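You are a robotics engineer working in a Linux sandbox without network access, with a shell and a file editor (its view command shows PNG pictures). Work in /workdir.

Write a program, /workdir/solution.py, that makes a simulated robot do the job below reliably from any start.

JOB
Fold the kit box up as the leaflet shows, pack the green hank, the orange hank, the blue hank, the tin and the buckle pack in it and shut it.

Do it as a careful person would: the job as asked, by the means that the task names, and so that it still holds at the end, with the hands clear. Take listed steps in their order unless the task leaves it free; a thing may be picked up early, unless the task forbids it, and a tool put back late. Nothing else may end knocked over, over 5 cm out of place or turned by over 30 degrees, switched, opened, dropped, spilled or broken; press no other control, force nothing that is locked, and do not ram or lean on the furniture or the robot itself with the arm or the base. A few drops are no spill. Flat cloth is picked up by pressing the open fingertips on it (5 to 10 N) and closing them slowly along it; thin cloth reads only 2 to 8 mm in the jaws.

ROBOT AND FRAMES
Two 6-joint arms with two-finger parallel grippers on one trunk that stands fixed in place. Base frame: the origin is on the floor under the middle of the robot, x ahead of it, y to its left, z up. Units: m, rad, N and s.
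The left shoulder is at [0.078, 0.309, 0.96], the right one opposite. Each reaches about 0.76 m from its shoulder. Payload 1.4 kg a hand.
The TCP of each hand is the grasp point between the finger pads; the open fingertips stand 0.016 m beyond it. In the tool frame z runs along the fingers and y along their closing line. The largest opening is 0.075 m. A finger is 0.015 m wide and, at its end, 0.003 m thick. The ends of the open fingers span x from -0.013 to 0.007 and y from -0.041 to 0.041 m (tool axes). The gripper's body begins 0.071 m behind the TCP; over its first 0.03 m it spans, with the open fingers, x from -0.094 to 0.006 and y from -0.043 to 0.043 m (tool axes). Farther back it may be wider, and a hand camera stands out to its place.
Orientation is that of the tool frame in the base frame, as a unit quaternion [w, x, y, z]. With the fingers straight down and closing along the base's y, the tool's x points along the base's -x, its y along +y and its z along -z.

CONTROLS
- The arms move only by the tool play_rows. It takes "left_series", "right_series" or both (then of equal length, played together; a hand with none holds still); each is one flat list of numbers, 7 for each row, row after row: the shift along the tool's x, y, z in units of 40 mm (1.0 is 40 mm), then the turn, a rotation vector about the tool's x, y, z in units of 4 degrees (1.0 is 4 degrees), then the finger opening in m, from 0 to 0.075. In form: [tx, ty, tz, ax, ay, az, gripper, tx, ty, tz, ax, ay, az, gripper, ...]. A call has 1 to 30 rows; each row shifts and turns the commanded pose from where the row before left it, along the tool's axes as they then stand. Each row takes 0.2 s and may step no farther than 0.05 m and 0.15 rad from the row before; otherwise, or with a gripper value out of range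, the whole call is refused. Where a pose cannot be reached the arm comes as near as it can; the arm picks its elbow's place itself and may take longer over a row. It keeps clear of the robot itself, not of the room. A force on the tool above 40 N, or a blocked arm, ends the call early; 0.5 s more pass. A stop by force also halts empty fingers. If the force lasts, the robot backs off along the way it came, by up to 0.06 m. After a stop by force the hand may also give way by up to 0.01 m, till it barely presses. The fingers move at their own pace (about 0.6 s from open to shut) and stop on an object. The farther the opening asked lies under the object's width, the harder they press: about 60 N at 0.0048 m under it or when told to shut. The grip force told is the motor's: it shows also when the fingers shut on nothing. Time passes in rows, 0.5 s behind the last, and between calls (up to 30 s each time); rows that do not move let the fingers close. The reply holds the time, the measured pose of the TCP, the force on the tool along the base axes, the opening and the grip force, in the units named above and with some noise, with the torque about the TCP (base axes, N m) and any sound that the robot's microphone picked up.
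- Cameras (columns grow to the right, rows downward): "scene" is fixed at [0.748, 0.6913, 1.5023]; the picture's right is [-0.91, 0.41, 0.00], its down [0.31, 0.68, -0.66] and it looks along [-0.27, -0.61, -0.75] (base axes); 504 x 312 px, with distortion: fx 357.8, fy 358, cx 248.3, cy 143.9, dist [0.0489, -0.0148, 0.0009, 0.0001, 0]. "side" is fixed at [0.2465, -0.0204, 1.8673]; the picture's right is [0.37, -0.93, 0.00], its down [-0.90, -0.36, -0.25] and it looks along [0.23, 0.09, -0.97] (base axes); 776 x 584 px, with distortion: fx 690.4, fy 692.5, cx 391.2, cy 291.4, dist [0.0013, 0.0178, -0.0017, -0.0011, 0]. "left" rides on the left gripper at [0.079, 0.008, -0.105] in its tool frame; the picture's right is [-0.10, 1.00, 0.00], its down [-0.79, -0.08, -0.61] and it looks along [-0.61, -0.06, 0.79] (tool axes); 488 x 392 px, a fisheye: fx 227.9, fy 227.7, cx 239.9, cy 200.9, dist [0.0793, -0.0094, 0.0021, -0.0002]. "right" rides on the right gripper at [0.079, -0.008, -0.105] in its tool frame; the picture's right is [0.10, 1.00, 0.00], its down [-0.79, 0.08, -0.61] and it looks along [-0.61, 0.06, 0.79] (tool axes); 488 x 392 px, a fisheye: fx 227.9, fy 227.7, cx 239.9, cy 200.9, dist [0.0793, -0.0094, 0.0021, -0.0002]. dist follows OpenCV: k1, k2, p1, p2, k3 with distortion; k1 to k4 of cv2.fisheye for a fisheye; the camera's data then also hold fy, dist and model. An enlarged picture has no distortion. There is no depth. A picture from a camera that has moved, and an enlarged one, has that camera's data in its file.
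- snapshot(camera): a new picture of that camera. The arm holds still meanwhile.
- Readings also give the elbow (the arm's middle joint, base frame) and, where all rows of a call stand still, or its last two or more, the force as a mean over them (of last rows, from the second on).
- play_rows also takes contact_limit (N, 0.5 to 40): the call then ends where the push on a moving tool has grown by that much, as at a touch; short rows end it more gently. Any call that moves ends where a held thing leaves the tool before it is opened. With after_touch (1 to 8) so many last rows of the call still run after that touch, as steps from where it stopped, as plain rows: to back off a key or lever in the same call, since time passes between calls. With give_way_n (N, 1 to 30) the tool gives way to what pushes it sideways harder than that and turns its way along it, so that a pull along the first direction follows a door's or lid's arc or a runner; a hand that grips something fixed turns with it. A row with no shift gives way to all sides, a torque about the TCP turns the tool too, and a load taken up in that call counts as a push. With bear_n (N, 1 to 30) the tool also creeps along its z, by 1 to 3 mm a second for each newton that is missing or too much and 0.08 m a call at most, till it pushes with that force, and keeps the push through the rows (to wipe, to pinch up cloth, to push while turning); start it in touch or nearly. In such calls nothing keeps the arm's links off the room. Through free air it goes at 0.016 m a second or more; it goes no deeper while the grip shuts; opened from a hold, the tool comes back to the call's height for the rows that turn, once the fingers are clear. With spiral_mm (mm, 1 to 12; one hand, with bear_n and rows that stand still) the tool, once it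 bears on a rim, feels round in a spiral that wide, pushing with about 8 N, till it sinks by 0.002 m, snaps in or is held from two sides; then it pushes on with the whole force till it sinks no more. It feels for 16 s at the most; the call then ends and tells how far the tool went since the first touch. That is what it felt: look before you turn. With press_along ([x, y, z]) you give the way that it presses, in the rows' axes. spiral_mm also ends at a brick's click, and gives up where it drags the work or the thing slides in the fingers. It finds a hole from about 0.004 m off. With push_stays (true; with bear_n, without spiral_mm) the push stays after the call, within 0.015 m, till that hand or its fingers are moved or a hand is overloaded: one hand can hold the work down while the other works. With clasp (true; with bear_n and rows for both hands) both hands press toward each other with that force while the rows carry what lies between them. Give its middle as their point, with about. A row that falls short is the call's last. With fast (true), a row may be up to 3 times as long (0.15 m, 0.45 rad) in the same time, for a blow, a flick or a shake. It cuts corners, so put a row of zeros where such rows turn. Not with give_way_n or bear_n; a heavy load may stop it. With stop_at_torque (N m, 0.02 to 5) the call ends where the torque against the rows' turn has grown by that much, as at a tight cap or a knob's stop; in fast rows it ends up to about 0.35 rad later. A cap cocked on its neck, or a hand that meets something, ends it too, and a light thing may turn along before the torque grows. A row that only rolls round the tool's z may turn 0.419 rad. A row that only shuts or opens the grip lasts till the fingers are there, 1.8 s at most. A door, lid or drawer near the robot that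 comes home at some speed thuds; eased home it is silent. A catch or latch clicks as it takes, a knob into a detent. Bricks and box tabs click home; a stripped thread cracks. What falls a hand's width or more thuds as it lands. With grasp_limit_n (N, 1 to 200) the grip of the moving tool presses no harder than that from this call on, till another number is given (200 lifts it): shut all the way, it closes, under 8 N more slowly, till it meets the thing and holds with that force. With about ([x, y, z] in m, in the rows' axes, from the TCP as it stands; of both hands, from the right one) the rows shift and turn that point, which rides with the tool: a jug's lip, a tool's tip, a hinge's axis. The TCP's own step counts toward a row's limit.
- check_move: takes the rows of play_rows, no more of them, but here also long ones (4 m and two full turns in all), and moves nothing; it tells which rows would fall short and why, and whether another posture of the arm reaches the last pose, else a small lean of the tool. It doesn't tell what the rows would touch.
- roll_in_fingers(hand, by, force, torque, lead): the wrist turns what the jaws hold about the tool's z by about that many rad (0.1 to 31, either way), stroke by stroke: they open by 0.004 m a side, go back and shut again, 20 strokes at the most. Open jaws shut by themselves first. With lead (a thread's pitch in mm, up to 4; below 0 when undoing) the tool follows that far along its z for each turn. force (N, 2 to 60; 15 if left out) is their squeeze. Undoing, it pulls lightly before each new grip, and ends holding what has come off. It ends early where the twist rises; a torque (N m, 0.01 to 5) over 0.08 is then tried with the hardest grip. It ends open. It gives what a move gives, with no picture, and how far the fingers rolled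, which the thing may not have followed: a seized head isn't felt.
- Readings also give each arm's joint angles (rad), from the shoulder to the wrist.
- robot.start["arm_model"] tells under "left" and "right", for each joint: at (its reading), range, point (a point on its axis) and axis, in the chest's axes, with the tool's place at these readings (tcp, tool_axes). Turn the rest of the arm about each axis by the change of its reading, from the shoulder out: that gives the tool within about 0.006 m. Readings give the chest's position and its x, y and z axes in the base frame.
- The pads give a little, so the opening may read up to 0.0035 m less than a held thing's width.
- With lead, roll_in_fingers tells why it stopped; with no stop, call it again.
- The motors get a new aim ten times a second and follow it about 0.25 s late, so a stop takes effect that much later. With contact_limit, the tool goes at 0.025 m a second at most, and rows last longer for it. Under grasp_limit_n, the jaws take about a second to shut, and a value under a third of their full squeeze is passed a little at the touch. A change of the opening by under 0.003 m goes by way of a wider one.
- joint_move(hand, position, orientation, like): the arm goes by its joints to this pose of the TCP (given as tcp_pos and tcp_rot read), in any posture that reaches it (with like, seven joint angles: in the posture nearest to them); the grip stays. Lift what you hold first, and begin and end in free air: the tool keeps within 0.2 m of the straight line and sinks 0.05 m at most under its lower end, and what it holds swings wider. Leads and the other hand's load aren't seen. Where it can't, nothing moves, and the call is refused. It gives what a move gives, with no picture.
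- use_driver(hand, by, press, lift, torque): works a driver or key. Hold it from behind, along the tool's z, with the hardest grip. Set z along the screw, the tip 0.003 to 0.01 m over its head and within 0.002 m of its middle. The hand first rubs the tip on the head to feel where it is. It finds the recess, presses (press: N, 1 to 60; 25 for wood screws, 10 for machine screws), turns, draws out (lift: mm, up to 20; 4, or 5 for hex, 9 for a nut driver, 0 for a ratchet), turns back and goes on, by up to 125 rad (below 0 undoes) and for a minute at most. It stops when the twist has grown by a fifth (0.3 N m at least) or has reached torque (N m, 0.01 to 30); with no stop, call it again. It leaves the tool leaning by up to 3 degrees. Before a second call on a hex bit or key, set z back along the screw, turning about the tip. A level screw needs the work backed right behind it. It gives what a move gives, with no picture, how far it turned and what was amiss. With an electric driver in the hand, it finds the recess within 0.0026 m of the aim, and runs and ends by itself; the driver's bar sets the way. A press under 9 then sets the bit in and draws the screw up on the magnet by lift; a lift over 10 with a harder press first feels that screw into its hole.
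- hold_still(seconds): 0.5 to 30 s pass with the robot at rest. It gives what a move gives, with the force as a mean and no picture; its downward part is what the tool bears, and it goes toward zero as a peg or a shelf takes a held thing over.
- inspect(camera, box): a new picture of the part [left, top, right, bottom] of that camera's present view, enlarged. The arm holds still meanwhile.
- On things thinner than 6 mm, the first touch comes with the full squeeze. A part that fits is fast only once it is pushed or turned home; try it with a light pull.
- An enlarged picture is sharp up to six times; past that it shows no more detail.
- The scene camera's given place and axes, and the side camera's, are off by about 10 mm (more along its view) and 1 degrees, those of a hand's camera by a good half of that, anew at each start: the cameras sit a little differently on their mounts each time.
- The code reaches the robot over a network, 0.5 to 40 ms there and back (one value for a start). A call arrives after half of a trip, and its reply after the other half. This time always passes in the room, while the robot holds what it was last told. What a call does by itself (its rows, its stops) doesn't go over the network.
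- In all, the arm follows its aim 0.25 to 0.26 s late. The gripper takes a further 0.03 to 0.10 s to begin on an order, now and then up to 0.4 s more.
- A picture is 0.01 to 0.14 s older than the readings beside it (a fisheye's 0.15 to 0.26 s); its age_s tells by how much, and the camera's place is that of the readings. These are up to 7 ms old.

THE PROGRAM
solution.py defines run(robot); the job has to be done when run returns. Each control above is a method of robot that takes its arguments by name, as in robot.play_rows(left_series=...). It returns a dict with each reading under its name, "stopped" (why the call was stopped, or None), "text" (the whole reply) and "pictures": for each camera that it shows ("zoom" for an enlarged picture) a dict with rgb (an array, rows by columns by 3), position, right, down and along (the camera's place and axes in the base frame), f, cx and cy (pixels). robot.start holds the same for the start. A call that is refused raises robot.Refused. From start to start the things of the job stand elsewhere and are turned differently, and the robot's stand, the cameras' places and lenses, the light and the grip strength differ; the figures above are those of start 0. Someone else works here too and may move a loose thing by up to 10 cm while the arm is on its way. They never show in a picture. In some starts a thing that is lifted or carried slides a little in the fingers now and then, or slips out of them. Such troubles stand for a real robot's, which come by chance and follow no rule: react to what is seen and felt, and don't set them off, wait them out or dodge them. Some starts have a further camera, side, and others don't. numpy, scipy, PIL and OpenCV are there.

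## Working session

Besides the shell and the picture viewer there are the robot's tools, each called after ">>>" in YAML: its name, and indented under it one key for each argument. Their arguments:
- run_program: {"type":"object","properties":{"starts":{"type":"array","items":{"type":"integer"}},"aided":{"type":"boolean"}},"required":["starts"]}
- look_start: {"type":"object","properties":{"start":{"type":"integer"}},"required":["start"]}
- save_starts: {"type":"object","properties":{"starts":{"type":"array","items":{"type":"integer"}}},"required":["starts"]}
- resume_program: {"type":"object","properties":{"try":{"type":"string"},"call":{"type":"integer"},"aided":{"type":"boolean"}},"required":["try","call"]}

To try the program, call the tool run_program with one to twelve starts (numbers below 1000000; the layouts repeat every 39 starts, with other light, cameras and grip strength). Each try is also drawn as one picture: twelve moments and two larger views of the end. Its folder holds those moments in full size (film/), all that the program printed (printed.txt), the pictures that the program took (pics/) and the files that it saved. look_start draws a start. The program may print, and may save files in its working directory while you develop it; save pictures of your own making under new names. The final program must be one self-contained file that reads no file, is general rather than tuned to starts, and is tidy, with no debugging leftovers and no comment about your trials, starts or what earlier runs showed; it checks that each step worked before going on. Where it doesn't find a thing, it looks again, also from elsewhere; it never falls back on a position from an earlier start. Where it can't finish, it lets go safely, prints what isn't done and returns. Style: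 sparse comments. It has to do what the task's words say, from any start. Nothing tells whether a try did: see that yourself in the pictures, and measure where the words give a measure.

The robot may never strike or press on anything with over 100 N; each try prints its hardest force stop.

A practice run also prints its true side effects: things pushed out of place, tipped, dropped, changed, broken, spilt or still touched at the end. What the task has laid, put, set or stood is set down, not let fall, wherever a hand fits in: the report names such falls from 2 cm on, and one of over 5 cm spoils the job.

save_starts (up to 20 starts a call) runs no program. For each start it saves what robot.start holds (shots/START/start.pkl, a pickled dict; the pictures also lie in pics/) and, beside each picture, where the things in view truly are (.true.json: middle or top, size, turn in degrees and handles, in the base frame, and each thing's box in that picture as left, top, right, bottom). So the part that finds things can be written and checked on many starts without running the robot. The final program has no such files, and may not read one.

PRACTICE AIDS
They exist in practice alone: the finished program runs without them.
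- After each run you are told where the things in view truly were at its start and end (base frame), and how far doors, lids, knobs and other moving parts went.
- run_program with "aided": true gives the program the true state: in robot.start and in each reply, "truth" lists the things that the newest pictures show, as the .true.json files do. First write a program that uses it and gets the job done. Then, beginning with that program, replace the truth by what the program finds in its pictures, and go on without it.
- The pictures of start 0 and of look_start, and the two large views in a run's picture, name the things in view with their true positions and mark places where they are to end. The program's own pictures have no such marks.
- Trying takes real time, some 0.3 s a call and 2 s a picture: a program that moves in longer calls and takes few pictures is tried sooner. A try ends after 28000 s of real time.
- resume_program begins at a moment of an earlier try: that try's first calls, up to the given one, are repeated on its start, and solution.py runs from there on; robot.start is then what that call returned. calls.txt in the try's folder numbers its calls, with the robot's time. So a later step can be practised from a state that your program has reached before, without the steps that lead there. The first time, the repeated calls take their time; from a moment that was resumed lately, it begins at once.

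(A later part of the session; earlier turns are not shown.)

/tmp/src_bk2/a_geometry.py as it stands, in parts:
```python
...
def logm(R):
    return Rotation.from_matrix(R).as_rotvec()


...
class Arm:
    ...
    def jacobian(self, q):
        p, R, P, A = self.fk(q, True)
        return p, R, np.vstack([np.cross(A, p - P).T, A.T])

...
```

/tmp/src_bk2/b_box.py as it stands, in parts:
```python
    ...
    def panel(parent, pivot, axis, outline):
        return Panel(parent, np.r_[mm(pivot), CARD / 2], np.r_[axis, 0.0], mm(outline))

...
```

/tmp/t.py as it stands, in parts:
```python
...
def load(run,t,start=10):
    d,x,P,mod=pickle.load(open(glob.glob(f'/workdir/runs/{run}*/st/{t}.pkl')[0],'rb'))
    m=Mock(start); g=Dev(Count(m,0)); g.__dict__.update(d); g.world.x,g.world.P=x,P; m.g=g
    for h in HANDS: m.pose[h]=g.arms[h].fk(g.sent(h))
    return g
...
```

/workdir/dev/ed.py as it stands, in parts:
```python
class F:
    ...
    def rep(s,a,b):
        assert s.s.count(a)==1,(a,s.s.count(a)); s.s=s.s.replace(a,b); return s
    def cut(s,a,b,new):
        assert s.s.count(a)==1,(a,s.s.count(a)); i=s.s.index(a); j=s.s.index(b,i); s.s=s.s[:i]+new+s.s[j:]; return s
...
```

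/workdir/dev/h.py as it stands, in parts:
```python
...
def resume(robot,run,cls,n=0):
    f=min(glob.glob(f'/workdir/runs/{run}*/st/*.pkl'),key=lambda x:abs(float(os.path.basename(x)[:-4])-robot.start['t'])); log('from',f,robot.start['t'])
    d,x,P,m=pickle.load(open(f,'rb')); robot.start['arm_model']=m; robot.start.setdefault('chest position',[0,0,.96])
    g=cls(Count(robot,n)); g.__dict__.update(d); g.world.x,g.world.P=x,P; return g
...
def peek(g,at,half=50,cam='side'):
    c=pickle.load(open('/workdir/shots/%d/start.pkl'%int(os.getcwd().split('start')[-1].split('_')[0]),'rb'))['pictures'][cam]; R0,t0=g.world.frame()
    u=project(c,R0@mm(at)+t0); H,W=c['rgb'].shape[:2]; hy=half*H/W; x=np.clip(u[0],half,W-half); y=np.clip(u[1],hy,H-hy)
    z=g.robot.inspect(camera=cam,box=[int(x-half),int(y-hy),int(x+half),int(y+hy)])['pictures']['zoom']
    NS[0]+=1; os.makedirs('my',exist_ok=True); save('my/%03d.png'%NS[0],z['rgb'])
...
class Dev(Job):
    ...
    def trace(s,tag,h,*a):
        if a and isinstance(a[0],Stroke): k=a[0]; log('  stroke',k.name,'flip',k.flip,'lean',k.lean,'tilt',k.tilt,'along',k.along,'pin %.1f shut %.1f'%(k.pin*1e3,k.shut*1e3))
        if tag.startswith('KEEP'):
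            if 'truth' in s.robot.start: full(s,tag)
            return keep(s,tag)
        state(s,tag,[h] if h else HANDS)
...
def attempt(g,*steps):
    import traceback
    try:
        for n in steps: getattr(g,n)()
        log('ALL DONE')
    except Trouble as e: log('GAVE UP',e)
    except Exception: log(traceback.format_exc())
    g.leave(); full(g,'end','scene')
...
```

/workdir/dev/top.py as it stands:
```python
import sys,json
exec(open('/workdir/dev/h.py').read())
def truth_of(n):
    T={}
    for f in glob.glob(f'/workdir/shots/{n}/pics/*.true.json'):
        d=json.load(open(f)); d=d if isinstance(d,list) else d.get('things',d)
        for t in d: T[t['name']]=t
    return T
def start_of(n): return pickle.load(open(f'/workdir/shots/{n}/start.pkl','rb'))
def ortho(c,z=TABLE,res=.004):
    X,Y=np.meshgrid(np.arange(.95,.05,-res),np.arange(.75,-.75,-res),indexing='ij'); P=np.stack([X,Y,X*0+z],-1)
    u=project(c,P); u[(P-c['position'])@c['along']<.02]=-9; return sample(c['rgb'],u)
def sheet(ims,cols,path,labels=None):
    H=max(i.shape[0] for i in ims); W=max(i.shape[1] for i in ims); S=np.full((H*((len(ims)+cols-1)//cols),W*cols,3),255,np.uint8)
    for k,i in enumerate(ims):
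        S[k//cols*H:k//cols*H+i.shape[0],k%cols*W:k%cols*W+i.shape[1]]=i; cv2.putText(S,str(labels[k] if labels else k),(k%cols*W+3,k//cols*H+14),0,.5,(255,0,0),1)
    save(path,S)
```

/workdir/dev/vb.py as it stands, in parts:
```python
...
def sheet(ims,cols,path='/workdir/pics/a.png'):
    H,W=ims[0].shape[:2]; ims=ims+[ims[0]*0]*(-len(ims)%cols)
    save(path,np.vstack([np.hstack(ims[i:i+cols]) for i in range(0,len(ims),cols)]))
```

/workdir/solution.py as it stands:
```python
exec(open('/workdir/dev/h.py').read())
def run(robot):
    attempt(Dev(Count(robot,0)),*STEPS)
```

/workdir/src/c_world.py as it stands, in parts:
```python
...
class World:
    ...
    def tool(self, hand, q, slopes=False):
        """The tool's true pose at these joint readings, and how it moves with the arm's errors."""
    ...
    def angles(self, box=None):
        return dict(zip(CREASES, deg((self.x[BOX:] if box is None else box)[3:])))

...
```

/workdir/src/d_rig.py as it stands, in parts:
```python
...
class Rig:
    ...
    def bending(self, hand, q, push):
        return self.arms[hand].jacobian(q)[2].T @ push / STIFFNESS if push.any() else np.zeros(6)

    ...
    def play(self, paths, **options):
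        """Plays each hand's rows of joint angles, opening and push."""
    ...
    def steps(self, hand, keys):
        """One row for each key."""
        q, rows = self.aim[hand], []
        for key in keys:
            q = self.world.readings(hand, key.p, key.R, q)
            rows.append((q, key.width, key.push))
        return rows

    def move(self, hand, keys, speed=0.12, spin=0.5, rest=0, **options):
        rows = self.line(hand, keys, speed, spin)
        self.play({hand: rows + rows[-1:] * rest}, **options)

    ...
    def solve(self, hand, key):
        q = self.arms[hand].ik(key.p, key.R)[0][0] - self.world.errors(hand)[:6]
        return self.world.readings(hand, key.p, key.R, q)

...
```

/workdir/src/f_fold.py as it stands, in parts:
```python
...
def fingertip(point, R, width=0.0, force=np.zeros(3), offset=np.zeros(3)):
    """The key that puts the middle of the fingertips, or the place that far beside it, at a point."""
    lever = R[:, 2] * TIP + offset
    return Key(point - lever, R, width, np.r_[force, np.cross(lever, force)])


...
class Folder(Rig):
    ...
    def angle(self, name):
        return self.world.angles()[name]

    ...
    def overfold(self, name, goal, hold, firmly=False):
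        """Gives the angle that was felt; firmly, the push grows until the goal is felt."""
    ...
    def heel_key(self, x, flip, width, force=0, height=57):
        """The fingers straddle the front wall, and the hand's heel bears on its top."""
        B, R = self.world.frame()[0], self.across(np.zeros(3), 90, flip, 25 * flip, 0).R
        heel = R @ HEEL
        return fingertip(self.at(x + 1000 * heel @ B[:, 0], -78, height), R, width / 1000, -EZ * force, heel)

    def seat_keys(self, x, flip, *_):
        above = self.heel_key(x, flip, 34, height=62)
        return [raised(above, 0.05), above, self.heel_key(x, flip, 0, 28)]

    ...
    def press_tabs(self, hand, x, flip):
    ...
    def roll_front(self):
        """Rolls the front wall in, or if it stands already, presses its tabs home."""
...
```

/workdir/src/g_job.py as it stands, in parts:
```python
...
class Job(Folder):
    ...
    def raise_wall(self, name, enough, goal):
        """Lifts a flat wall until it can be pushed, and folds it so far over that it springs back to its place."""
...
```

```bash
cd /workdir; cat src/c_world.py
```

```text
ARM_ERRORS = 22
BOX = 2 * ARM_ERRORS
APEXES = np.array([[0.0057, -0.0395, TIP], [0.0057, 0.0395, TIP]])


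def placed(view, position, A):
    return {**view, "position": position, "right": A[:, 0], "down": A[:, 1], "along": A[:, 2]}


def sample(image, pixels):
    pixels = pixels.astype(np.float32)
    return cv2.remap(image, pixels[..., 0], pixels[..., 1], cv2.INTER_LINEAR)


def balanced(view):
    """The picture in units of the table's white."""
    image = view["rgb"].astype(np.float32)
    light = image.sum(2) + 1
    pale = (np.ptp(image, axis=2) < 0.073 * light) & (light > np.percentile(light, 70))
    return image / (np.median(image[pale], 0) if pale.sum() > 50 else np.float32(200))


def card_map(image):
    """1 where a balanced picture shows card, -1 where it shows the table, and 0 elsewhere."""
    r, g, b = np.moveaxis(cv2.GaussianBlur(image, (0, 0), 0.8), 2, 0)
    light = (r + g + b) / 3 + 1e-3
    warm, hue = (r - b) / light, (g - b) / (r - b + 1e-6)
    card = (warm > 0.28) & (warm < 0.95) & (hue > 0.3) & (hue < 0.72) & (light > 0.1)
    return card.astype(np.float32) - ((abs(warm) < 0.16) & (light > 0.42))


def uncovered(camera, centres, radii):
    """The pixels that none of these spheres hides."""
    mask = np.ones(camera["rgb"].shape[:2], np.uint8)
    circle = np.exp(2j * np.pi * np.arange(12) / 12)
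    for centre, radius in zip(centres, radii):
        ray = unit(centre - camera["position"])
        if ray @ camera["along"] > 0.1:
            side = unit(np.cross(ray, camera["down"]))
            ring = centre + radius * (np.outer(circle.real, side) + np.outer(circle.imag, np.cross(ray, side)))
            cv2.fillPoly(mask, [project(camera, ring).clip(-9999, 9999).astype(np.int32)], 0)
    return mask


def shadow(camera, places):
    """The pixels that the card covers, at half size."""
    mask = np.zeros((np.array(camera["rgb"].shape[:2]) + 1) // 2, np.uint8)
    rings = [RINGS[name] @ R.T + t for name, (R, t) in places.items()]
    pixels = (project(camera, np.vstack(rings)) * 8).clip(-99999, 99999).astype(np.int32)
    for ring in np.split(pixels, np.cumsum([len(ring) for ring in rings[:-1]])):
        cv2.fillPoly(mask, [ring], 1, shift=4)
    return mask


def open_edges(camera, places, names, clear=()):
    """Both ends, in the picture, of each piece of these panels' edges that no card hides."""
    rims = [(np.c_[RIMS[name][:, :2], np.full(len(RIMS[name]), CARD / 2)] @ places[name][0].T + places[name][1],
             RIMS[name][:, 2:] @ places[name][0][:, :2].T, RIMS[name][:, :1:-1] * [-1, 1] @ places[name][0][:, :2].T)
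            for name in names]
    X, out, along = map(np.concatenate, zip(*rims))
    eye, solid = camera["position"], {name: place for name, place in places.items() if name not in clear}
    keep = (cast(solid, eye, X + out * 0.001)[1] > 0.96) & (unit(X - eye) @ camera["along"] > 0.3)
    return project(camera, (X - along * 0.003)[keep]), project(camera, (X + along * 0.003)[keep])


def find_fingertips(view):
    """Where the open fingers end in their own camera's picture, or None."""
    expected = project(placed(view, view["mount"], view["axes"]), APEXES)
    light, found = view["rgb"].astype(np.float32).max(2), []
    for x, y in expected.astype(int):
        patch = cv2.resize(light[y - 30:y + 45, x - 30:x + 31], None, fx=4, fy=4, interpolation=cv2.INTER_CUBIC)
        level = (np.percentile(patch[-60:], 20) + np.percentile(patch[:120], 30)) / 2
        labels = cv2.connectedComponents((patch < level).astype(np.uint8))[1]
        low = labels[-8:][labels[-8:] > 0]
        if not len(low):
            return None
        rows, columns = np.nonzero(labels == np.bincount(low).argmax())
        top = rows.min()
        if top < 8 or np.ptp(columns[rows < top + 16]) > 48:
            return None
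        found.append([(columns[rows < top + 8].mean() + 0.5) / 4 + x - 30.5, top / 4 + y - 30.5])
    split = np.diff(found - expected, axis=0)[0]
    return np.array(found) if abs(split[0]) < 18 and abs(split[1]) < 4.5 else None


class World:
    """A Kalman filter over both arms' errors, the box's place and its crease angles.

    An arm's errors are its joints' offsets and sag, its foot's shift and tilt, and its camera's shift and tilt.
    """

    def __init__(self, arms):
        self.arms = arms
        arm = [0.01, 0.012, 0.012, 0.04, 0.04, 0.04, *rad([0.08, 0.1, 0.4, 0.7]), *[0.0015] * 3, 0.008, 0.014, 0.004,
               0.004, 0.004, 0.006, *[0.011] * 3]
        self.P = np.diag(np.square(arm * 2 + [0.01, 0.01, 0.03] + [1e-3] * len(CREASES)))
        self.x = np.zeros(len(self.P))

    def errors(self, hand):
        return self.x[HANDS.index(hand) * ARM_ERRORS:][:ARM_ERRORS]

    def weight_moments(self, hand, q):
        p, R, P, A = self.arms[hand].fk(q, True)
        centres = np.array([(P[1] + P[2]) / 2, (P[2] + P[3]) / 2, P[4], P[5], p + R @ [-0.04, 0, -0.09]])
        weights = np.array([13.7, 9.8, 4.4, 3.9, 6.9])
        levers = np.array([weights[j - 1:] @ (centres[j - 1:] - P[j]) for j in (1, 2, 3, 4)])
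        return A[1:5, 1] * levers[:, 0] - A[1:5, 0] * levers[:, 1]

    def tool(self, hand, q, slopes=False):
        """The tool's true pose at these joint readings, and how it moves with the arm's errors."""
        arm, e, moments = self.arms[hand], self.errors(hand), self.weight_moments(hand, q)
        p, R, J = arm.jacobian(q + e[:6] + np.r_[0, e[6:10] * moments, 0])
        E, foot = expm(e[13:16]), arm.points[0]
        p, R = foot + E @ (p - foot) + e[10:13], E @ R
        if not slopes:
            return p, R
        stand = np.eye(6)
        stand[:3, 3:] = -skew(p - foot)
        return p, R, np.hstack([J, J[:, 1:5] * moments, stand])

    def readings(self, hand, p, R, q):
        """The joint readings, near q, at which the tool truly has this pose."""
        limits = self.arms[hand].limits
        for _ in range(30):
            a, B, J = self.tool(hand, q, True)
            miss = np.r_[p - a, 0.2 * logm(R @ B.T)]
            if norm(miss) < 1e-4:
                break
            J = J[:, :6] * np.repeat([1, 0.2], 3)[:, None]
            step = J.T @ np.linalg.solve(J @ J.T + 1e-4 * np.eye(6), miss)
            q = np.clip(q + step * min(1, 0.5 / abs(step).max()), limits[:, 0] + 0.02, limits[:, 1] - 0.02)
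        if norm(miss) > 0.008:
            raise Trouble(f"the {hand} hand cannot reach its aim")
        return q

    def camera(self, view):
        """A hand picture's camera at its true place, and how that place moves with the state."""
        e, k = self.errors(view["hand"]), HANDS.index(view["hand"]) * ARM_ERRORS
        p, R, J = self.tool(view["hand"], view["q"], True)
        position = p + R @ (view["mount"] + e[16:19])
        J[:3] -= skew(position - p) @ J[3:]
        H = np.zeros((6, len(self.x)))
        H[:, k:k + 16], H[:3, k + 16:k + 19], H[3:, k + 19:k + 22] = J, R, R
        return placed(view, position, R @ expm(e[19:22]) @ view["axes"]), H

    def place(self):
        return self.x[BOX:BOX + 3].copy()

    def put(self, place, shift, degrees):
        k = slice(BOX, BOX + 3)
        self.x[k], self.P[k], self.P[:, k] = place, 0, 0
        self.loosen(shift, degrees)

    def frame(self, box=None):
        box = self.x[BOX:] if box is None else box
        return expm(EZ * box[2]), np.array([box[0], box[1], TABLE])

    def angles(self, box=None):
        return dict(zip(CREASES, deg((self.x[BOX:] if box is None else box)[3:])))

    def places(self, box=None):
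        return fold(self.angles(box), *self.frame(box))

    def loosen(self, shift, degrees):
        k = np.arange(BOX, BOX + 3)
        self.P[k, k] += np.square([shift, shift, rad(degrees)])

    def expect(self, crease, degrees, spread):
        i = BOX + 3 + CREASES.index(crease)
        self.P[i], self.P[:, i] = 0, 0
        self.x[i], self.P[i, i] = rad(degrees), rad(spread) ** 2

    def unsettle(self, crease, degrees):
        i = BOX + 3 + CREASES.index(crease)
        self.P[i, i] += rad(degrees) ** 2

    def see_fingertips(self, view):
        found = find_fingertips(view)
        if found is None:
            return

        def expected(e):
            return project(placed(view, view["mount"] + e[:3], expm(e[3:]) @ view["axes"]), APEXES).ravel()

        k, before = HANDS.index(view["hand"]) * ARM_ERRORS + 16, self.x.copy()
        for _ in range(3):
            e, H = self.x[k:k + 6], np.zeros((4, len(self.x)))
            H[:, k:k + 6] = np.array([(expected(e + d) - expected(e)) / 1e-5 for d in np.eye(6) * 1e-5]).T
            gain = self.P @ H.T @ np.linalg.inv(H @ self.P @ H.T + np.eye(4) * 0.16)
            self.x = before + gain @ (found.ravel() - expected(e) + H @ (self.x - before))
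        self.P -= gain @ H @ self.P

    def silhouette(self, camera, box):
        """Points on the card's edges that stand against the table: place, direction, outward normal and panel."""
        places, eye, rows = self.places(box), camera["position"], []
        for i, (name, (R, t)) in enumerate(places.items()):
            at, out, e = RIMS[name][:, :2], RIMS[name][:, 2:], R.T @ (eye - t)
            z = np.where((((e[:2] - at) * out).sum(1) > 0) == (e[2] > CARD / 2), 0, CARD)
            rows.append((np.c_[at, z] @ R.T + t, np.c_[-out[:, 1], out[:, 0], 0 * z] @ R.T,
                         np.c_[out, z / CARD - 0.5] @ R.T, np.full(len(z), i)))
        X, D, out, who = map(np.concatenate, zip(*rows))
        N = unit(np.cross(D, X - eye))
        N *= np.sign((N * out).sum(1))[:, None]
        pixels, size = project(camera, X), np.array(camera["rgb"].shape[1::-1])
        keep = ((pixels > 4) & (pixels < size - 5)).all(1) & (unit(X - eye) @ camera["along"] > 0.2)
        for beside in (0.003, 0.022):
            keep[keep] = cast(places, eye, (X + N * norm(X - eye, axis=1)[:, None] * beside)[keep])[0] < 0
        return X[keep], D[keep], N[keep], who[keep]

    def motion(self, X, who, box):
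        """How points on the panels move with the box's place and creases."""
        places, M = self.places(box), np.zeros((len(X), 3, len(box)))
        M[:, 0, 0] = M[:, 1, 1] = 1
        M[:, :, 2] = np.cross(EZ, X - places["base"][1])
        for i, name in enumerate(PANELS):
            own = who == i
            while name != "base" and own.any():
                panel = PANELS[name]
                R, t = places[panel.parent]
                M[own, :, 3 + CREASES.index(name)] = np.cross(R @ panel.axis, X[own] - R @ panel.pivot - t)
                name = panel.parent
        return M

    def linearised(self, camera, box):
        """The silhouette's pixels, their outward normals, and their shifts with the camera's and the box's state."""
        X, D, N, who = self.silhouette(camera, box)
        pixels = project(camera, X)
        G = np.stack([(project(camera, X + e) - pixels) / 1e-4 for e in np.eye(3) * 1e-4], 2)
        normal = unit(np.einsum("nij,nj->ni", G, D))[:, ::-1] * [1, -1]
        normal *= np.sign(np.einsum("ni,nij,nj->n", normal, G, N))[:, None]
        g = np.einsum("ni,nij->nj", normal, G)
        J = np.c_[-g, -np.cross(X - camera["position"], g), np.einsum("nj,njk->nk", g, self.motion(X, who, box))]
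        return pixels, normal, J

    def varied(self, camera, d):
        A = expm(d[3:6]) @ np.c_[camera["right"], camera["down"], camera["along"]]
        return placed(camera, camera["position"] + d[:3], A), self.x[BOX:] + d[6:]

    def search(self, first, S, labels):
        """The change of the camera's and the box's state that lays the card's shape best over the labels."""
        spread = np.sqrt(S.diagonal())
        firmer = np.r_[np.ones(9), np.minimum(1, rad(8) / spread[9:])]
        prior = np.linalg.inv(S * np.outer(firmer, firmer))

        def score(d):
            camera, box = self.varied(first, d)
            return cv2.sumElems(labels * shadow(camera, self.places(box)))[0] - 25 * np.sqrt(1 + d @ prior @ d)

        d = np.zeros(len(S))
        J = self.linearised(*self.varied(first, d))[2][:, :9]
        if len(J) < 10:
            return d
        root = np.linalg.cholesky(S[:9, :9])
        _, sizes, V = np.linalg.svd(J @ root / np.sqrt(len(J)), full_matrices=False)
        ways = [(size, np.r_[root @ v / size, d[9:]]) for size, v in zip(sizes, V)]
        creases = [(spread[i], np.eye(len(d))[i]) for i in range(9, len(d)) if spread[i] > rad(2)]
        best = score(d)
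        for step in (16, 8, 4, 2):
            for _ in range(6):
                before = best
                moves = [[way * step * k for k in (-2, -1, 1, 2)] for size, way in ways if size > step / 8]
                moves += [[way * rad(step / 2) * k for k in range(-6, 7) if 0 < rad(step / 2) * abs(k) < 5 * size]
                          for size, way in creases]
                for line in moves:
                    best, d = max([(best, d)] + [(score(d + move), d + move) for move in line], key=lambda e: e[0])
                if best < before + 5:
                    break
        return d

    def clash(self, view):
        """The share of the card, as it is believed to lie, in whose place a picture shows the table."""
        camera = self.camera(view)[0]
        labels = (card_map(balanced(view)) * uncovered(camera, *view["arm"]))[::2, ::2]
        labels = labels[shadow(camera, self.places()) > 0]
        return (labels < 0).sum() / max(500, (labels != 0).sum())

    def gauge(self, view, crease, angles):
        """The crease's angle at which its panel's edges, also those before other card, show best; and by how much."""
        image, camera = balanced(view), self.camera(view)[0]
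        light = cv2.GaussianBlur(np.log(image.mean(2) + 0.06), (0, 0), 0.7)
        clear = uncovered(camera, *view["arm"]) & past_fingers(camera, image)
        labels, moving = (card_map(image) * clear)[::2, ::2], riders(crease)
        free = clear.astype(np.float32)
        for a, b in zip(*open_edges(camera, self.places(), set(PANELS) - set(moving), moving)):
            cv2.line(free, *np.round([a, b]).astype(int).tolist(), 0.3, 3)
        free *= clear

        def score(angle):
            places = fold({**self.angles(), crease: angle}, *self.frame())
            a, b = open_edges(camera, places, moving)
            area = cv2.sumElems(labels * shadow(camera, places))[0] / 5
            if not len(a):
                return area
            across = unit(b - a)[:, ::-1] * [1, -1]
            lines = np.linspace(a, b, 5, axis=1)[:, :, None] + np.arange(-3, 4)[:, None] * across[:, None, None]
            profile = sample(light, lines.reshape(len(a), -1, 2)).reshape(len(a), 5, -1).mean(1)
            step = abs(profile[:, 2:] - profile[:, :-2]).max(1)
            weight = norm(b - a, axis=1) * sample(free, (a + b)[None] / 2)[0]
            return area + weight @ (np.minimum(step / 0.14, 1) - 0.5)

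        scores = np.convolve(np.pad([score(angle) for angle in angles], 1, "edge"), [0.25, 0.5, 0.25], "valid")
        best = angles[scores.argmax()]
        return best, scores.max() - scores[abs(angles - best) > 15].max()

    def fit(self, view):
        """Fits the card to a hand picture, searching wider if need be; gives the share of its outline that matched."""
        best = self.fitted(view, 0)
        if best[0] < 0.8:
            bent = abs(self.x[BOX + 3:]) > rad(3)
            wide = self.fitted(view, np.r_[np.zeros(6), 0.008, 0.008, rad(3), rad(5) * bent])
            best = wide if wide[0] > best[0] + 0.08 else best
        if best[0] > 0.5:
            self.x, self.P = best[1:]
        return best[0]

    def fitted(self, view, doubt):
        image = balanced(view)
        brown, light = image[..., 0] - image[..., 2], image.mean(2)
        first, H = self.camera(view)
        clear = uncovered(first, *view["arm"]) & past_fingers(first, image)
        H = np.vstack([H, np.eye(len(self.x))[BOX:]])
        noise = np.diag(np.square([0.0006] * 3 + [0.0025] * 3 + [1e-5] * (len(H) - 6)))
        S = H @ self.P @ H.T + noise + np.eye(len(H)) * doubt ** 2
        d = self.search(first, S, (card_map(image) * clear)[::2, ::2])
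        jump = np.r_[np.zeros(BOX), d[6:]] ** 2
        P = self.P + np.diag(np.where(jump > 4 * self.P.diagonal(), jump, 0))
        S = H @ P @ H.T + noise
        prior = np.linalg.inv(S)
        for reach in (8, 6, 4, 3, 2, 2):
            pixels, normal, J = self.linearised(*self.varied(first, d))
            if len(J) < 25:
                return 0, self.x, self.P
            offset, found = find_edges(brown, light, pixels, normal, reach)
            seen = sample(clear * np.float32(1), pixels[None])[0] > 0.9
            step = np.zeros(len(d))
            for _ in range(4):
                miss = offset - J @ step
                weight = found * seen / (1 + (miss / (0.3 * reach)) ** 2) / (0.5 * reach) ** 2
                information = J.T @ (J * weight[:, None]) + prior
                step = np.linalg.solve(information, J.T @ (weight * offset) - prior @ d)
            d = d + step
        matched = found & seen & (abs(miss) < 1)
        share = matched.sum() / max(50, (matched | seen & (sample(light, pixels[None])[0] > 0.3)).sum())
        gain = P @ H.T @ prior
        P -= gain @ (S - np.linalg.inv(information)) @ gain.T
        return share, self.x + gain @ d, (P + P.T) / 2


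def find_edges(brown, light, pixels, normal, reach):
    """How far along each normal the card gives way to the table, and whether it does."""
    steps = np.arange(-reach - 4, reach + 4.01, 0.5)
    lines = pixels[:, None] + steps[None, :, None] * normal[:, None]
    B, L = cv2.GaussianBlur(sample(brown, lines), (9, 1), 1.6), sample(light, lines)
    before, after = B[:, 1:-15], B[:, 15:-1]
    drop = (B[:, 6:-10] - B[:, 10:-6]) * ((L[:, 15:-1] > 0.45) & (before > 0.1) & (after < 0.6 * before)) + 1e-6
    best = (drop * (1 - 0.3 * (steps[8:-8] / reach) ** 2)).argmax(1)
    k, i = best.clip(1, drop.shape[1] - 2), np.arange(len(best))
    a, b, c = drop[i, k - 1], drop[i, k], drop[i, k + 1]
    return steps[k + 8] + 0.5 * np.clip(0.5 * (a - c) / (a - 2 * b + c - 1e-9), -1, 1), (b > 0.04) & (best == k)
```

```bash
cd /workdir; ls runs/090_start4/pics | tr '\n' ' ' | sed 's/[0-9]*_[a-z]*.json //g' | tail -c 900; cat dev/vb.py; python3 - <<'E'
import sys; sys.path.insert(0,'/workdir/dev')
from base import *
d='/workdir/runs/090_start4/'
import glob
fs=[f for f in sorted(glob.glob(d+'pics/*.png')) if 357<=int(f.split('/')[-1][:3])<=397]
print(fs)
ims=[cv2.imread(f)[...,::-1] for f in [fs[0]]+fs[-5:]]
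ims=[cv2.resize(i,(488,392)) for i in ims]
sheet(ims,3,'/workdir/pics/a.png',1)
E
```

```text
3_left.png 347_left.png 349_left.png 354_left.png 356_right.png 360_right.png 362_right.png 364_left.png 369_left.png 370_side.png 372_left.png 376_left.png 378_left.png 382_left.png 385_right.png 387_left.png 391_left.png 392_side.png 395_right.png 397_left.png 401_left.png 402_side.png 406_right.png 408_left.png 409_right.png 411_left.png 412_right.png 414_left.png 415_right.png 417_right.png 419_left.png 420_right.png 422_left.png 423_right.png 425_left.png 426_right.png 428_left.png 435_left.png 441_left.png 442_side.png 444_right.png 446_right.png 454_right.png 459_right.png 460_side.png 462_right.png 469_right.png 475_right.png 476_side.png 478_left.png 485_left.png 491_left.png 492_side.png 494_right.png 496_left.png 497_right.png 499_left.png 500_right.png 502_left.png 503_right.png 505_right.png 507_right.png 509_right.png 511_right.png 513_right.png 515_right.png 517_scene.png # vision bench: load saved looks
import sys,pickle,glob,os
exec(open('/workdir/dev/top.py').read()) if 0 else exec(open('/workdir/dev/h.py').read())
def world_of(run):
    n=int(run.split('start')[1].split('_')[0].strip('/'))
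    m=pickle.load(open(sorted(glob.glob(run+'/st/*.pkl'))[0],'rb'))[3]
    return World({h:Arm(m[h],np.array([0,0,.96])) for h in HANDS})
def looks(run):
    for f in sorted(glob.glob(run+'/my/*.pkl')): yield (int(os.path.basename(f)[:3]),*pickle.load(open(f,'rb')))
def sheet(ims,cols,path='/workdir/pics/a.png'):
    H,W=ims[0].shape[:2]; ims=ims+[ims[0]*0]*(-len(ims)%cols)
    save(path,np.vstack([np.hstack(ims[i:i+cols]) for i in range(0,len(ims),cols)]))
['/workdir/runs/090_start4/pics/360_right.png', '/workdir/runs/090_start4/pics/362_right.png', '/workdir/runs/090_start4/pics/364_left.png', '/workdir/runs/090_start4/pics/369_left.png', '/workdir/runs/090_start4/pics/370_side.png', '/workdir/runs/090_start4/pics/372_left.png', '/workdir/runs/090_start4/pics/376_left.png', '/workdir/runs/090_start4/pics/378_left.png', '/workdir/runs/090_start4/pics/382_left.png', '/workdir/runs/090_start4/pics/385_right.png', '/workdir/runs/090_start4/pics/387_left.png', '/workdir/runs/090_start4/pics/391_left.png', '/workdir/runs/090_start4/pics/392_side.png', '/workdir/runs/090_start4/pics/395_right.png', '/workdir/runs/090_start4/pics/397_left.png']
```

View /workdir/pics/a.png

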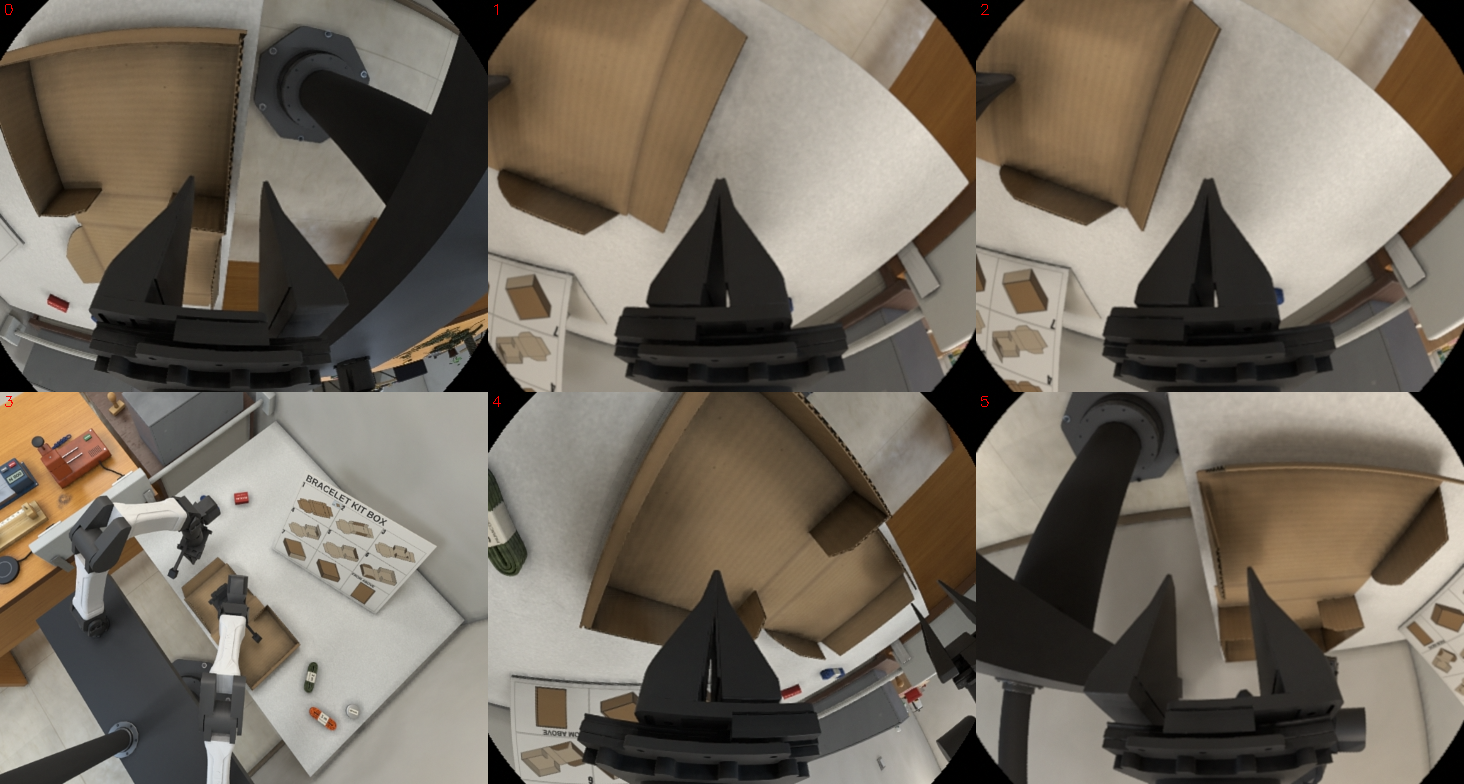

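```bash
cd /workdir; python3 - <<'E'
import sys; sys.path.insert(0,'/workdir/dev')
from base import *
d='/workdir/runs/090_start4/pics/'
ims=[cv2.imread(d+f+'.png')[...,::-1] for f in ['406_right','428_left','441_left','442_side','444_right','494_right']]
ims=[cv2.resize(i,(488,392)) for i in ims]
sheet(ims,3,'/workdir/pics/a.png',1)
E
```

```text
(no output)
```

View /workdir/pics/a.png

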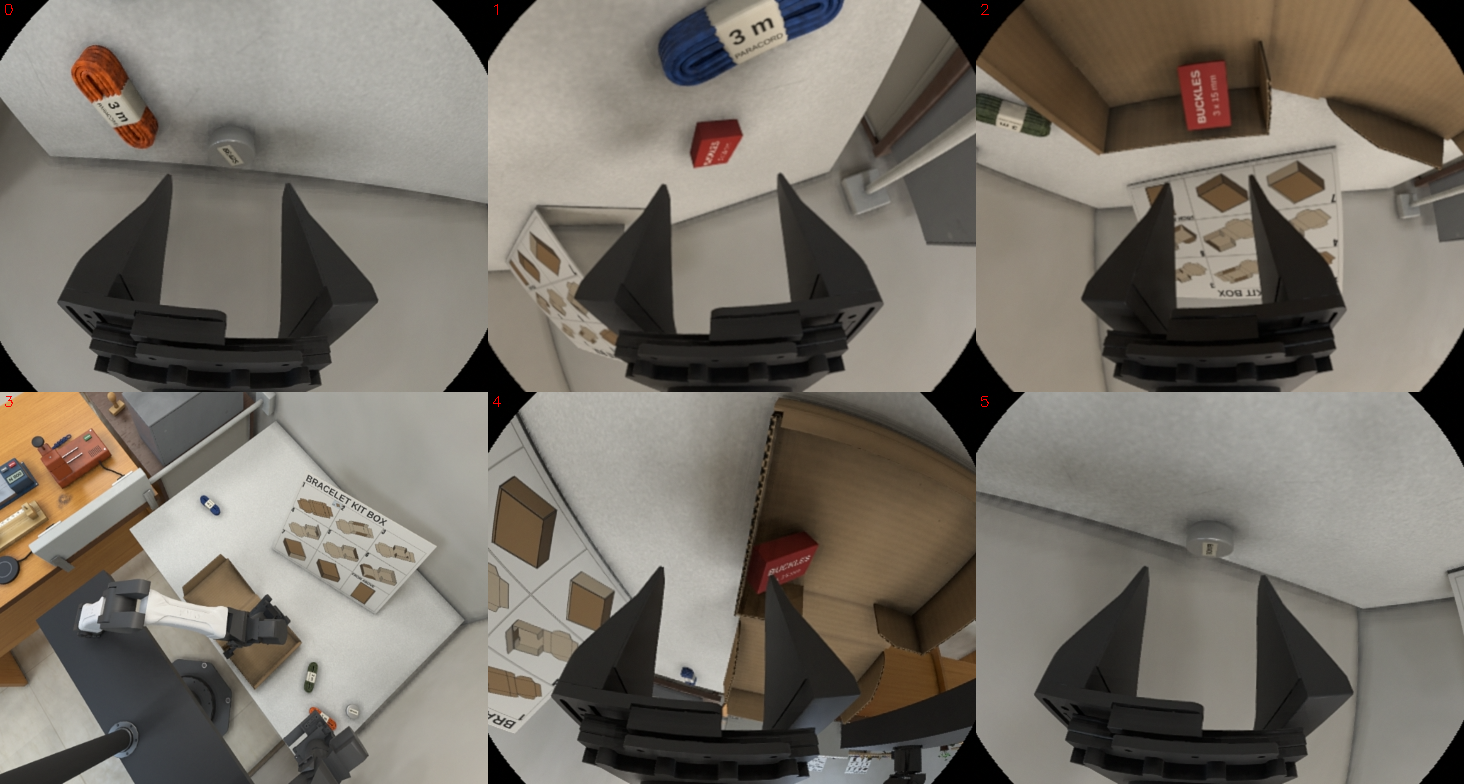

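```bash
cd /workdir; cat dev/ears.py; python3 dev/ears.py 090 2>&1 | cut -c1-170 | head -60; grep -n "def hand_spheres" -A22 src/a_geometry.py
```

```text
import sys,glob,re
for d in sorted(sum([glob.glob('/workdir/runs/%s*'%a) for a in sys.argv[1:]],[])):
    out=[]
    for l in open(d+'/log.txt'):
        m=re.match(r'(left|right) (front|back) ear (left|right) \((.*)\)',l)
        if m: cur='%s%s:%s(%s)'%(m[1][0],m[2][0],m[3][0].upper(),m[4].replace(' ','')); nm=m[1]+' '+m[2]+' ear'; sd=m[1]+' side'
        m=re.match(r'\d+ ear [LR] tip .*miss (\S+) (\S+) (\S+) .* w (\S+) g',l)
        if m:
            g=lambda k:(re.search("'%s': (-?\d+)"%k,l) or [0,'?'])[1]
            out.append(cur+('ok' if 4<float(m[4])<22 else 'FAIL[%s,%s,%s w%s e%s s%s]'%(m[1],m[2],m[3],m[4],g(nm),g(sd))))
    if out: print(d[14:],' '.join(out))
/workdir/dev/ears.py:9: SyntaxWarning: invalid escape sequence '\d'
  g=lambda k:(re.search("'%s': (-?\d+)"%k,l) or [0,'?'])[1]
090_start1 lf:R(1,0,0)FAIL[21,57,-12 w0.0 e35 s82] lf:R(1,0,0)FAIL[19,59,-12 w0.2 e52 s85] lf:R(1,0,-10)FAIL[11,64,-11 w0.0 e51 s90] lf:R(1,0,-10)FAIL[13,67,-11 w0.0 e39 
090_start17 lf:R(1,0,0)FAIL[18,58,-13 w0.0 e56 s87] lf:R(1,0,0)ok lf:R(1,0,0)ok rf:R(-1,0,0)ok lb:L(-1,0,-10)ok rb:L(1,0,-20)ok
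090_start36 lf:L(1,0,10)ok rf:L(-1,0,0)ok lb:R(-1,0,28)FAIL[5,-2,-4 w22.3 e172 s92] rb:R(1,0,0)ok
090_start4 lf:R(1,0,0)ok rf:R(-1,0,-10)ok lb:L(-1,0,0)FAIL[15,-55,-13 w1.7 e172 s85] rb:L(1,0,-10)ok
81:def hand_spheres(width):
82-    """Centre and radius of the spheres that cover a hand, in its tool frame."""
83-    rows = [(x, y, -90, 27) for x in (-70, -18) for y in (-29, 29)]
84-    rows += [(-45, 0, -125, 36), (81, 0, -108, 26), (50, 0, -115, 14), (20, 0, -120, 12)]
85-    for x, y, z, r in ((-38, 12, -56, 17), (-10, 11, -45, 15), (-8, 5, -20, 12), (-4, 2, -3, 9), (-3, 1.5, 10, 6)):
86-        rows += [(x, side * (width * 500 + y), z, r) for side in (-1, 1)]
87-    return mm(rows)
88-
89-
90-class Arm:
91-    """Kinematics of one arm as its motors read."""
92-
93-    def __init__(self, model, chest):
94-        self.q0 = np.array(model["at"])[JOINTS]
95-        self.limits = np.array(model["range"])[JOINTS]
96-        self.points = np.array(model["point"])[JOINTS] + chest
97-        self.axes = unit(np.array(model["axis"])[JOINTS])
98-        self.p = np.array(model["tcp"]) + chest
99-        u, _, v = np.linalg.svd(np.array(model["tool_axes"]).T)
100-        self.R = u @ v
101-        P, A = self.points, self.axes
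102-        self.out = unit(np.cross(A[1], EZ))
103-        self.wrist = P[5] + A[5] * (A[5] @ (P[4] - P[5]))
```

```bash
cd /workdir; cat dev/dry.py; cat > /tmp/g1.py <<'E'
import sys; sys.path.insert(0,'/workdir/dev')
exec(open('/workdir/dev/vb.py').read())
class Rb:
    Refused=Exception
    def __init__(s,n): s.start=pickle.load(open('/workdir/shots/%d/start.pkl'%n,'rb'))
for n,hand,x,flip,box,F,res in [(36,'left',55,-1,(.418,.037,180),34,'blocked'),(36,'left',55,-1,(.416,.062,183),34,'ok click'),(4,'right',-55,1,(.41,-.031,2),34,'blocked'),(4,'right',-55,1,(.411,-.033,1),34,'blocked'),(4,'right',-66,1,(.415,-.053,5),34,'ok click'),(17,'right',-42,1,(.424,-.056,2),34,'ok'),(17,'right',-42,1,(.424,-.056,2),36,'blocked')]:
    g=Job(Rb(n)); g.world.put([box[0],box[1],rad(box[2])],0,0)
    k=g.heel_key(x,flip,0,F); q=g.solve(hand,k); b=g.bending(hand,q,k.push); a=g.arms[hand]
    print(n,F,res,'gap %.0f'%(1e3*norm(a.fk(q+b)[0]-a.fk(q)[0])),'rot %.1f'%deg(norm(logm(a.fk(q+b)[1]@a.fk(q)[1].T))),deg(b).round(1))
E
python3 /tmp/g1.py
```

```text
import sys,os
exec(open('/workdir/solution.py').read()); exec(open('/workdir/dev/mock.py').read())
os.makedirs('/tmp/dry',exist_ok=True); os.chdir('/tmp/dry')
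World.fit=lambda *a,**k:100; World.see_fingertips=lambda *a:None; full=lambda g,t,*a:state(g,t); show=peek=spy=zoomhand=lambda *a,**k:None
if len(sys.argv)>2:
    def resume(robot,run,cls,n=0):
        d,x,P,mod=pickle.load(open(glob.glob(f'/workdir/runs/{run}*/st/{sys.argv[2]}.pkl')[0],'rb'))
        g=cls(Count(robot,n)); g.__dict__.update(d); g.world.x,g.world.P=x,P; robot.g=g
        for h in HANDS: robot.pose[h]=g.arms[h].fk(g.sent(h))
        return g
m=Mock(int(sys.argv[1])); t=time.time(); run(m); print('t',m.t,'calls',m.n,'cpu',time.time()-t)
36 34 blocked gap 94 rot 11.1 [ 0.  10.8  5.  -4.7 -0.4  0. ]
36 34 ok click gap 88 rot 10.5 [ 0.  10.4  4.8 -4.7 -0.4  0. ]
4 34 blocked gap 94 rot 11.0 [ 0.  10.8  5.  -4.8 -0.4 -0. ]
4 34 blocked gap 93 rot 10.9 [ 0.  10.7  5.  -4.8 -0.4 -0. ]
4 34 ok click gap 90 rot 10.5 [ 0.  10.5  4.9 -4.9 -0.3 -0. ]
17 34 ok gap 99 rot 11.4 [ 0.  11.1  5.2 -4.9 -0.3 -0. ]
17 36 blocked gap 105 rot 12.1 [ 0.  11.8  5.5 -5.2 -0.3 -0. ]
```

```bash
cd /workdir; cp -r src /tmp/src_bk3; cat dev/ed.py; cat dev/lib.py; cat > /tmp/e1.py <<'E'
import sys; sys.path.insert(0,'/workdir/dev')
from ed import F
with F('f_fold') as f:
    f.cut('    def press_tabs(self, hand, x, flip):','    def roll_front(self):','''    def press_tabs(self, hand, x, flip):
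        """Presses the pinched wall down; as the grip eases, the whole push goes to the tabs."""
        heel, q = partial(self.heel_key, x, flip), self.aim[hand]
        gap = norm(self.arms[hand].jacobian(q)[2][:3] @ self.bending(hand, q, heel(0, 1).push))
        force = min(29, MOST_GAP / gap)
        for grip, blow in ((13, 3), (18, 6), (25, 9)):
            self.move(hand, [heel(0, 2, 60)], 0.06, 0.3, rest=2, grasp_limit_n=grip)
            self.move(hand, [heel(0, force)], rest=5)
            self.trace("press %.0f" % force, hand)
            self.move(hand, [heel(0, force)], rest=4, grasp_limit_n=4)
            self.trace("eased", hand)
            self.move(hand, [heel(18, force)], rest=4)
            self.trace("open", hand)
            self.play({hand: self.steps(hand, [heel(18, force + more) for more in (-8, 0, blow, -4, -8, -8)])}, fast=True)
            self.trace("home", hand)
            if self.clicked:
                break
        self.move(hand, [heel(18), *self.seat_keys(x, flip)[1::-1]], rest=2)

''')
    f.rep('GRIP_FOLD = 132','GRIP_FOLD, MOST_GAP = 132, 0.08')
    # sweep
    f.rep('''            body = 8 * abs(np.sin(rad(ear))) + 7 * max(0, np.cos(rad(ear)))
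            point = E @ mm([s * 122, end * (78.3 + radius), -body]) + shift
            return fingertip(point, tool, width / 1000, offset=-flip * tool[:, 1] * width / 2000)

        sweep = [(50, 90, 45, 60, 0.9), (75, 88, 42, 68, 0.7), (100, 86, 42, 68, 0.45), (125, 86, 42, 56, 0.2),
                 (150, 86, 42, 36, 0), (178, 88, 42, 0, 0)]
        keys = [key(min(angles[name], 60) - 25, angles[panel.parent], 47, 44, 1), *(key(*row) for row in sweep)]
''','''            body = 8 * abs(np.sin(rad(ear))) + 7 * max(0, np.cos(rad(ear)))
            radius += 8 * max(0, np.cos(rad(ear))) * (flip * s * end > 0)
            point = E @ mm([s * 122, end * (78.3 + radius), -body]) + shift
            return fingertip(point, tool, width / 1000, E[:, 2] * force, -flip * tool[:, 1] * width / 2000)

        stand = np.clip(angles[panel.parent], 86, 95)
        sweep = [(50, stand + 4, 47, 62, 0.9, 2), (75, stand + 2, 47, 73, 0.7, 2.5), (100, 88, 46, 73, 0.45, 2),
                 (125, 86, 44, 59, 0.2, 1), (150, 86, 42, 36, 0), (178, 88, 42, 0, 0)]
        keys = [key(min(angles[name], 60) - 25, angles[panel.parent], 47, 44, 1), *(key(*row) for row in sweep)]
''')
    f.rep('def key(ear, side, radius, width, share):','def key(ear, side, radius, width, share, force=0):')
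    f.rep('''        plans = [Plan(abs(sideways) / 20 + fussy * (sideways / 20) ** 2 + outward / 40, hand,
                      partial(keys, name, flip, outward, sideways))''','''        plans = [Plan(abs(sideways) / 20 + fussy * (sideways / 20) ** 2 + abs(outward - 8 * fussy) / 40, hand,
                      partial(keys, name, flip, outward, sideways))''')
    f.rep('for extra in range(2, 14, 2):','for extra in np.arange(1.5, 14, 1.5):')
    f.rep('< goal - 3 or self.strains','< goal - 2 or self.strains')
with F('g_job') as f:
    f.rep('self.raise_wall(name, 86, 157)','self.raise_wall(name, 85, 151)')
    f.rep('''            last = folds[-1] + np.clip((enough + 3 - self.angle(name)) / 0.6, 3, 14) if folds else goal
            felt = self.overfold(name, min(last, 176), 25, name in SIDES)
            folds.append(max(felt, goal - 8) if name in SIDES else last)
''','''            last = folds[-1] + np.clip((enough + 3 - self.angle(name)) / 0.6, 3, 14) if folds else goal
            felt = self.overfold(name, min(last, goal + 4 if name in SIDES else 176), 25, name in SIDES)
            folds.append(max(felt, goal - 4) if name in SIDES else last)
''')
    f.rep('self.angle(name) > enough - max(0, len(folds) - 1)','self.angle(name) > enough - 2 * max(0, len(folds) - 1)')
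    f.rep('if self.angle(name) < 86 and name not in nudged','if self.angle(name) < 85 and name not in nudged')
E
python3 /tmp/e1.py; cat > solution.py <<'E'
exec(open('/workdir/dev/h.py').read())
def run(robot):
    g=resume(robot,'090_start4',Dev,208)
    attempt(g,'close_front')
E
```

```text
class F:
    def __init__(s,n): s.p='/workdir/src/'+n+'.py'; s.s=open(s.p).read()
    def rep(s,a,b):
        assert s.s.count(a)==1,(a,s.s.count(a)); s.s=s.s.replace(a,b); return s
    def cut(s,a,b,new):
        assert s.s.count(a)==1,(a,s.s.count(a)); i=s.s.index(a); j=s.s.index(b,i); s.s=s.s[:i]+new+s.s[j:]; return s
    def __enter__(s): return s
    def __exit__(s,t,*a):
        if t is None: open(s.p,'w').write(s.s)
import glob
for _f in sorted(glob.glob('/workdir/src/*.py')): exec(compile(open(_f).read(),_f,'exec'))
np.set_printoptions(precision=3, suppress=True, linewidth=200)
```

>>> resume_program:
  try: "090_start4"
  call: 208
  aided: true

```text
start 4: the program ran to its end; ended at 446 s after 30 calls; force stops 0; side effects: none; picture: runs/091_start4/film.png
truly, at the start (base frame, m): kit box middle [0.457, 0.024, 0.741], turned 27.0 degrees; green hank middle [0.484, -0.23, 0.75], turned -146.0 degrees; kit box inside top [0.456, 0.026, 0.743], turned 27.0 degrees; orange hank middle [0.434, -0.341, 0.75], turned -73.0 degrees; blue hank middle [0.586, 0.444, 0.75], turned 99.0 degrees; tin middle [0.521, -0.387, 0.749], turned -58.0 degrees; buckle pack middle [0.694, 0.391, 0.749], turned 149.0 degrees; kit box left front ear middle [0.392, -0.13, 0.741], turned to -0.0 degrees (shut 90.0, open 0.0); kit box left side middle [0.343, -0.034, 0.741], turned to 0.0 degrees (shut 90.0, open 0.0); cord end fuser plug middle [0.38,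 0.653, 0.83], turned 180.0 degrees; kit box wall top middle [0.52, -0.099, 0.741], turned to -0.0 degrees (shut 90.0, open 0.0); kit box front wall middle [0.506, -0.072, 0.741], turned to -0.0 degrees (shut 90.0, open 0.0); kit box inner wall middle [0.533, -0.125, 0.741], turned to -0.0 degrees (shut 90.0, open 0.0); charging pad plug middle [0.1, 0.653, 0.83], turned 180.0 degrees; kit box lid flap middle [0.315, 0.3, 0.741], turned to 0.0 degrees (shut 90.0, open 0.0); kit box left back ear middle [0.294, 0.061, 0.741], turned to 0.0 degrees (shut 90.0, open 0.0)
truly, at the end (base frame, m): kit box middle [0.41, -0.031, 0.741], turned 2.0 degrees; green hank middle [0.484, -0.23, 0.75], turned -146.0 degrees; kit box inside top [0.41, -0.029, 0.743], turned 2.0 degrees; orange hank middle [0.434, -0.341, 0.75], turned -73.0 degrees; blue hank middle [0.586, 0.444, 0.75], turned 99.0 degrees; tin middle [0.521, -0.387, 0.749], turned -58.0 degrees; buckle pack middle [0.694, 0.391, 0.749], turned 149.0 degrees; kit box lid flap middle [0.4, 0.278, 0.742], turned to 0.0 degrees (shut 90.0, open 0.0); kit box left lid wing middle [0.286, 0.18, 0.742], turned to 0.2 degrees (shut 90.0, open 0.0); kit box wall top middle [0.412, -0.11, 0.795], turned to 80.3 degrees (shut 90.0, open 0.0); kit box lid middle [0.403, 0.18, 0.742], turned to -0.1 degrees (shut 90.0, open 0.0); kit box left front ear middle [0.34, -0.112, 0.768], turned to 89.6 degrees (shut 90.0, open 0.0); kit box front wall middle [0.412, -0.113, 0.768], turned to 89.5 degrees (shut 90.0, open 0.0); kit box inner wall middle [0.412, -0.106, 0.77], turned to 98.8 degrees (shut 90.0, open 0.0); kit box right front ear middle [0.485, -0.107, 0.769], turned to 89.6 degrees (shut 90.0, open 0.0); kit box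 right lid wing middle [0.521, 0.187, 0.742], turned to 0.2 degrees (shut 90.0, open 0.0)
truly, parts that move: kit box left front ear turns from 90 (shut) to 0 (open) degrees: -0 at the start, -73.6 to 172 on the way, 89.6 at the end; kit box left side turns from 90 (shut) to 0 (open) degrees: 0 at the start, 0 to 161.4 on the way, 90.5 at the end; kit box wall top turns from 90 (shut) to 0 (open) degrees: -0 at the start, -0 to 80.8 on the way, 80.3 at the end; kit box front wall turns from 90 (shut) to 0 (open) degrees: -0 at the start, -2 to 90.9 on the way, 89.5 at the end; kit box inner wall turns from 90 (shut) to 0 (open) degrees: -0 at the start, -0 to 127.9 on the way, 98.8 at the end; kit box lid flap turns from 90 (shut) to 0 (open) degrees: 0 at the start, 0 to 0 on the way, 0 at the end; kit box left back ear turns from 90 (shut) to 0 (open) degrees: 0 at the start, -73.8 to 172 on the way, 95.5 at the end; kit box lid turns from 90 (shut) to 0 (open) degrees: -0 at the start, -0.2 to 0.8 on the way, -0.1 at the end
```

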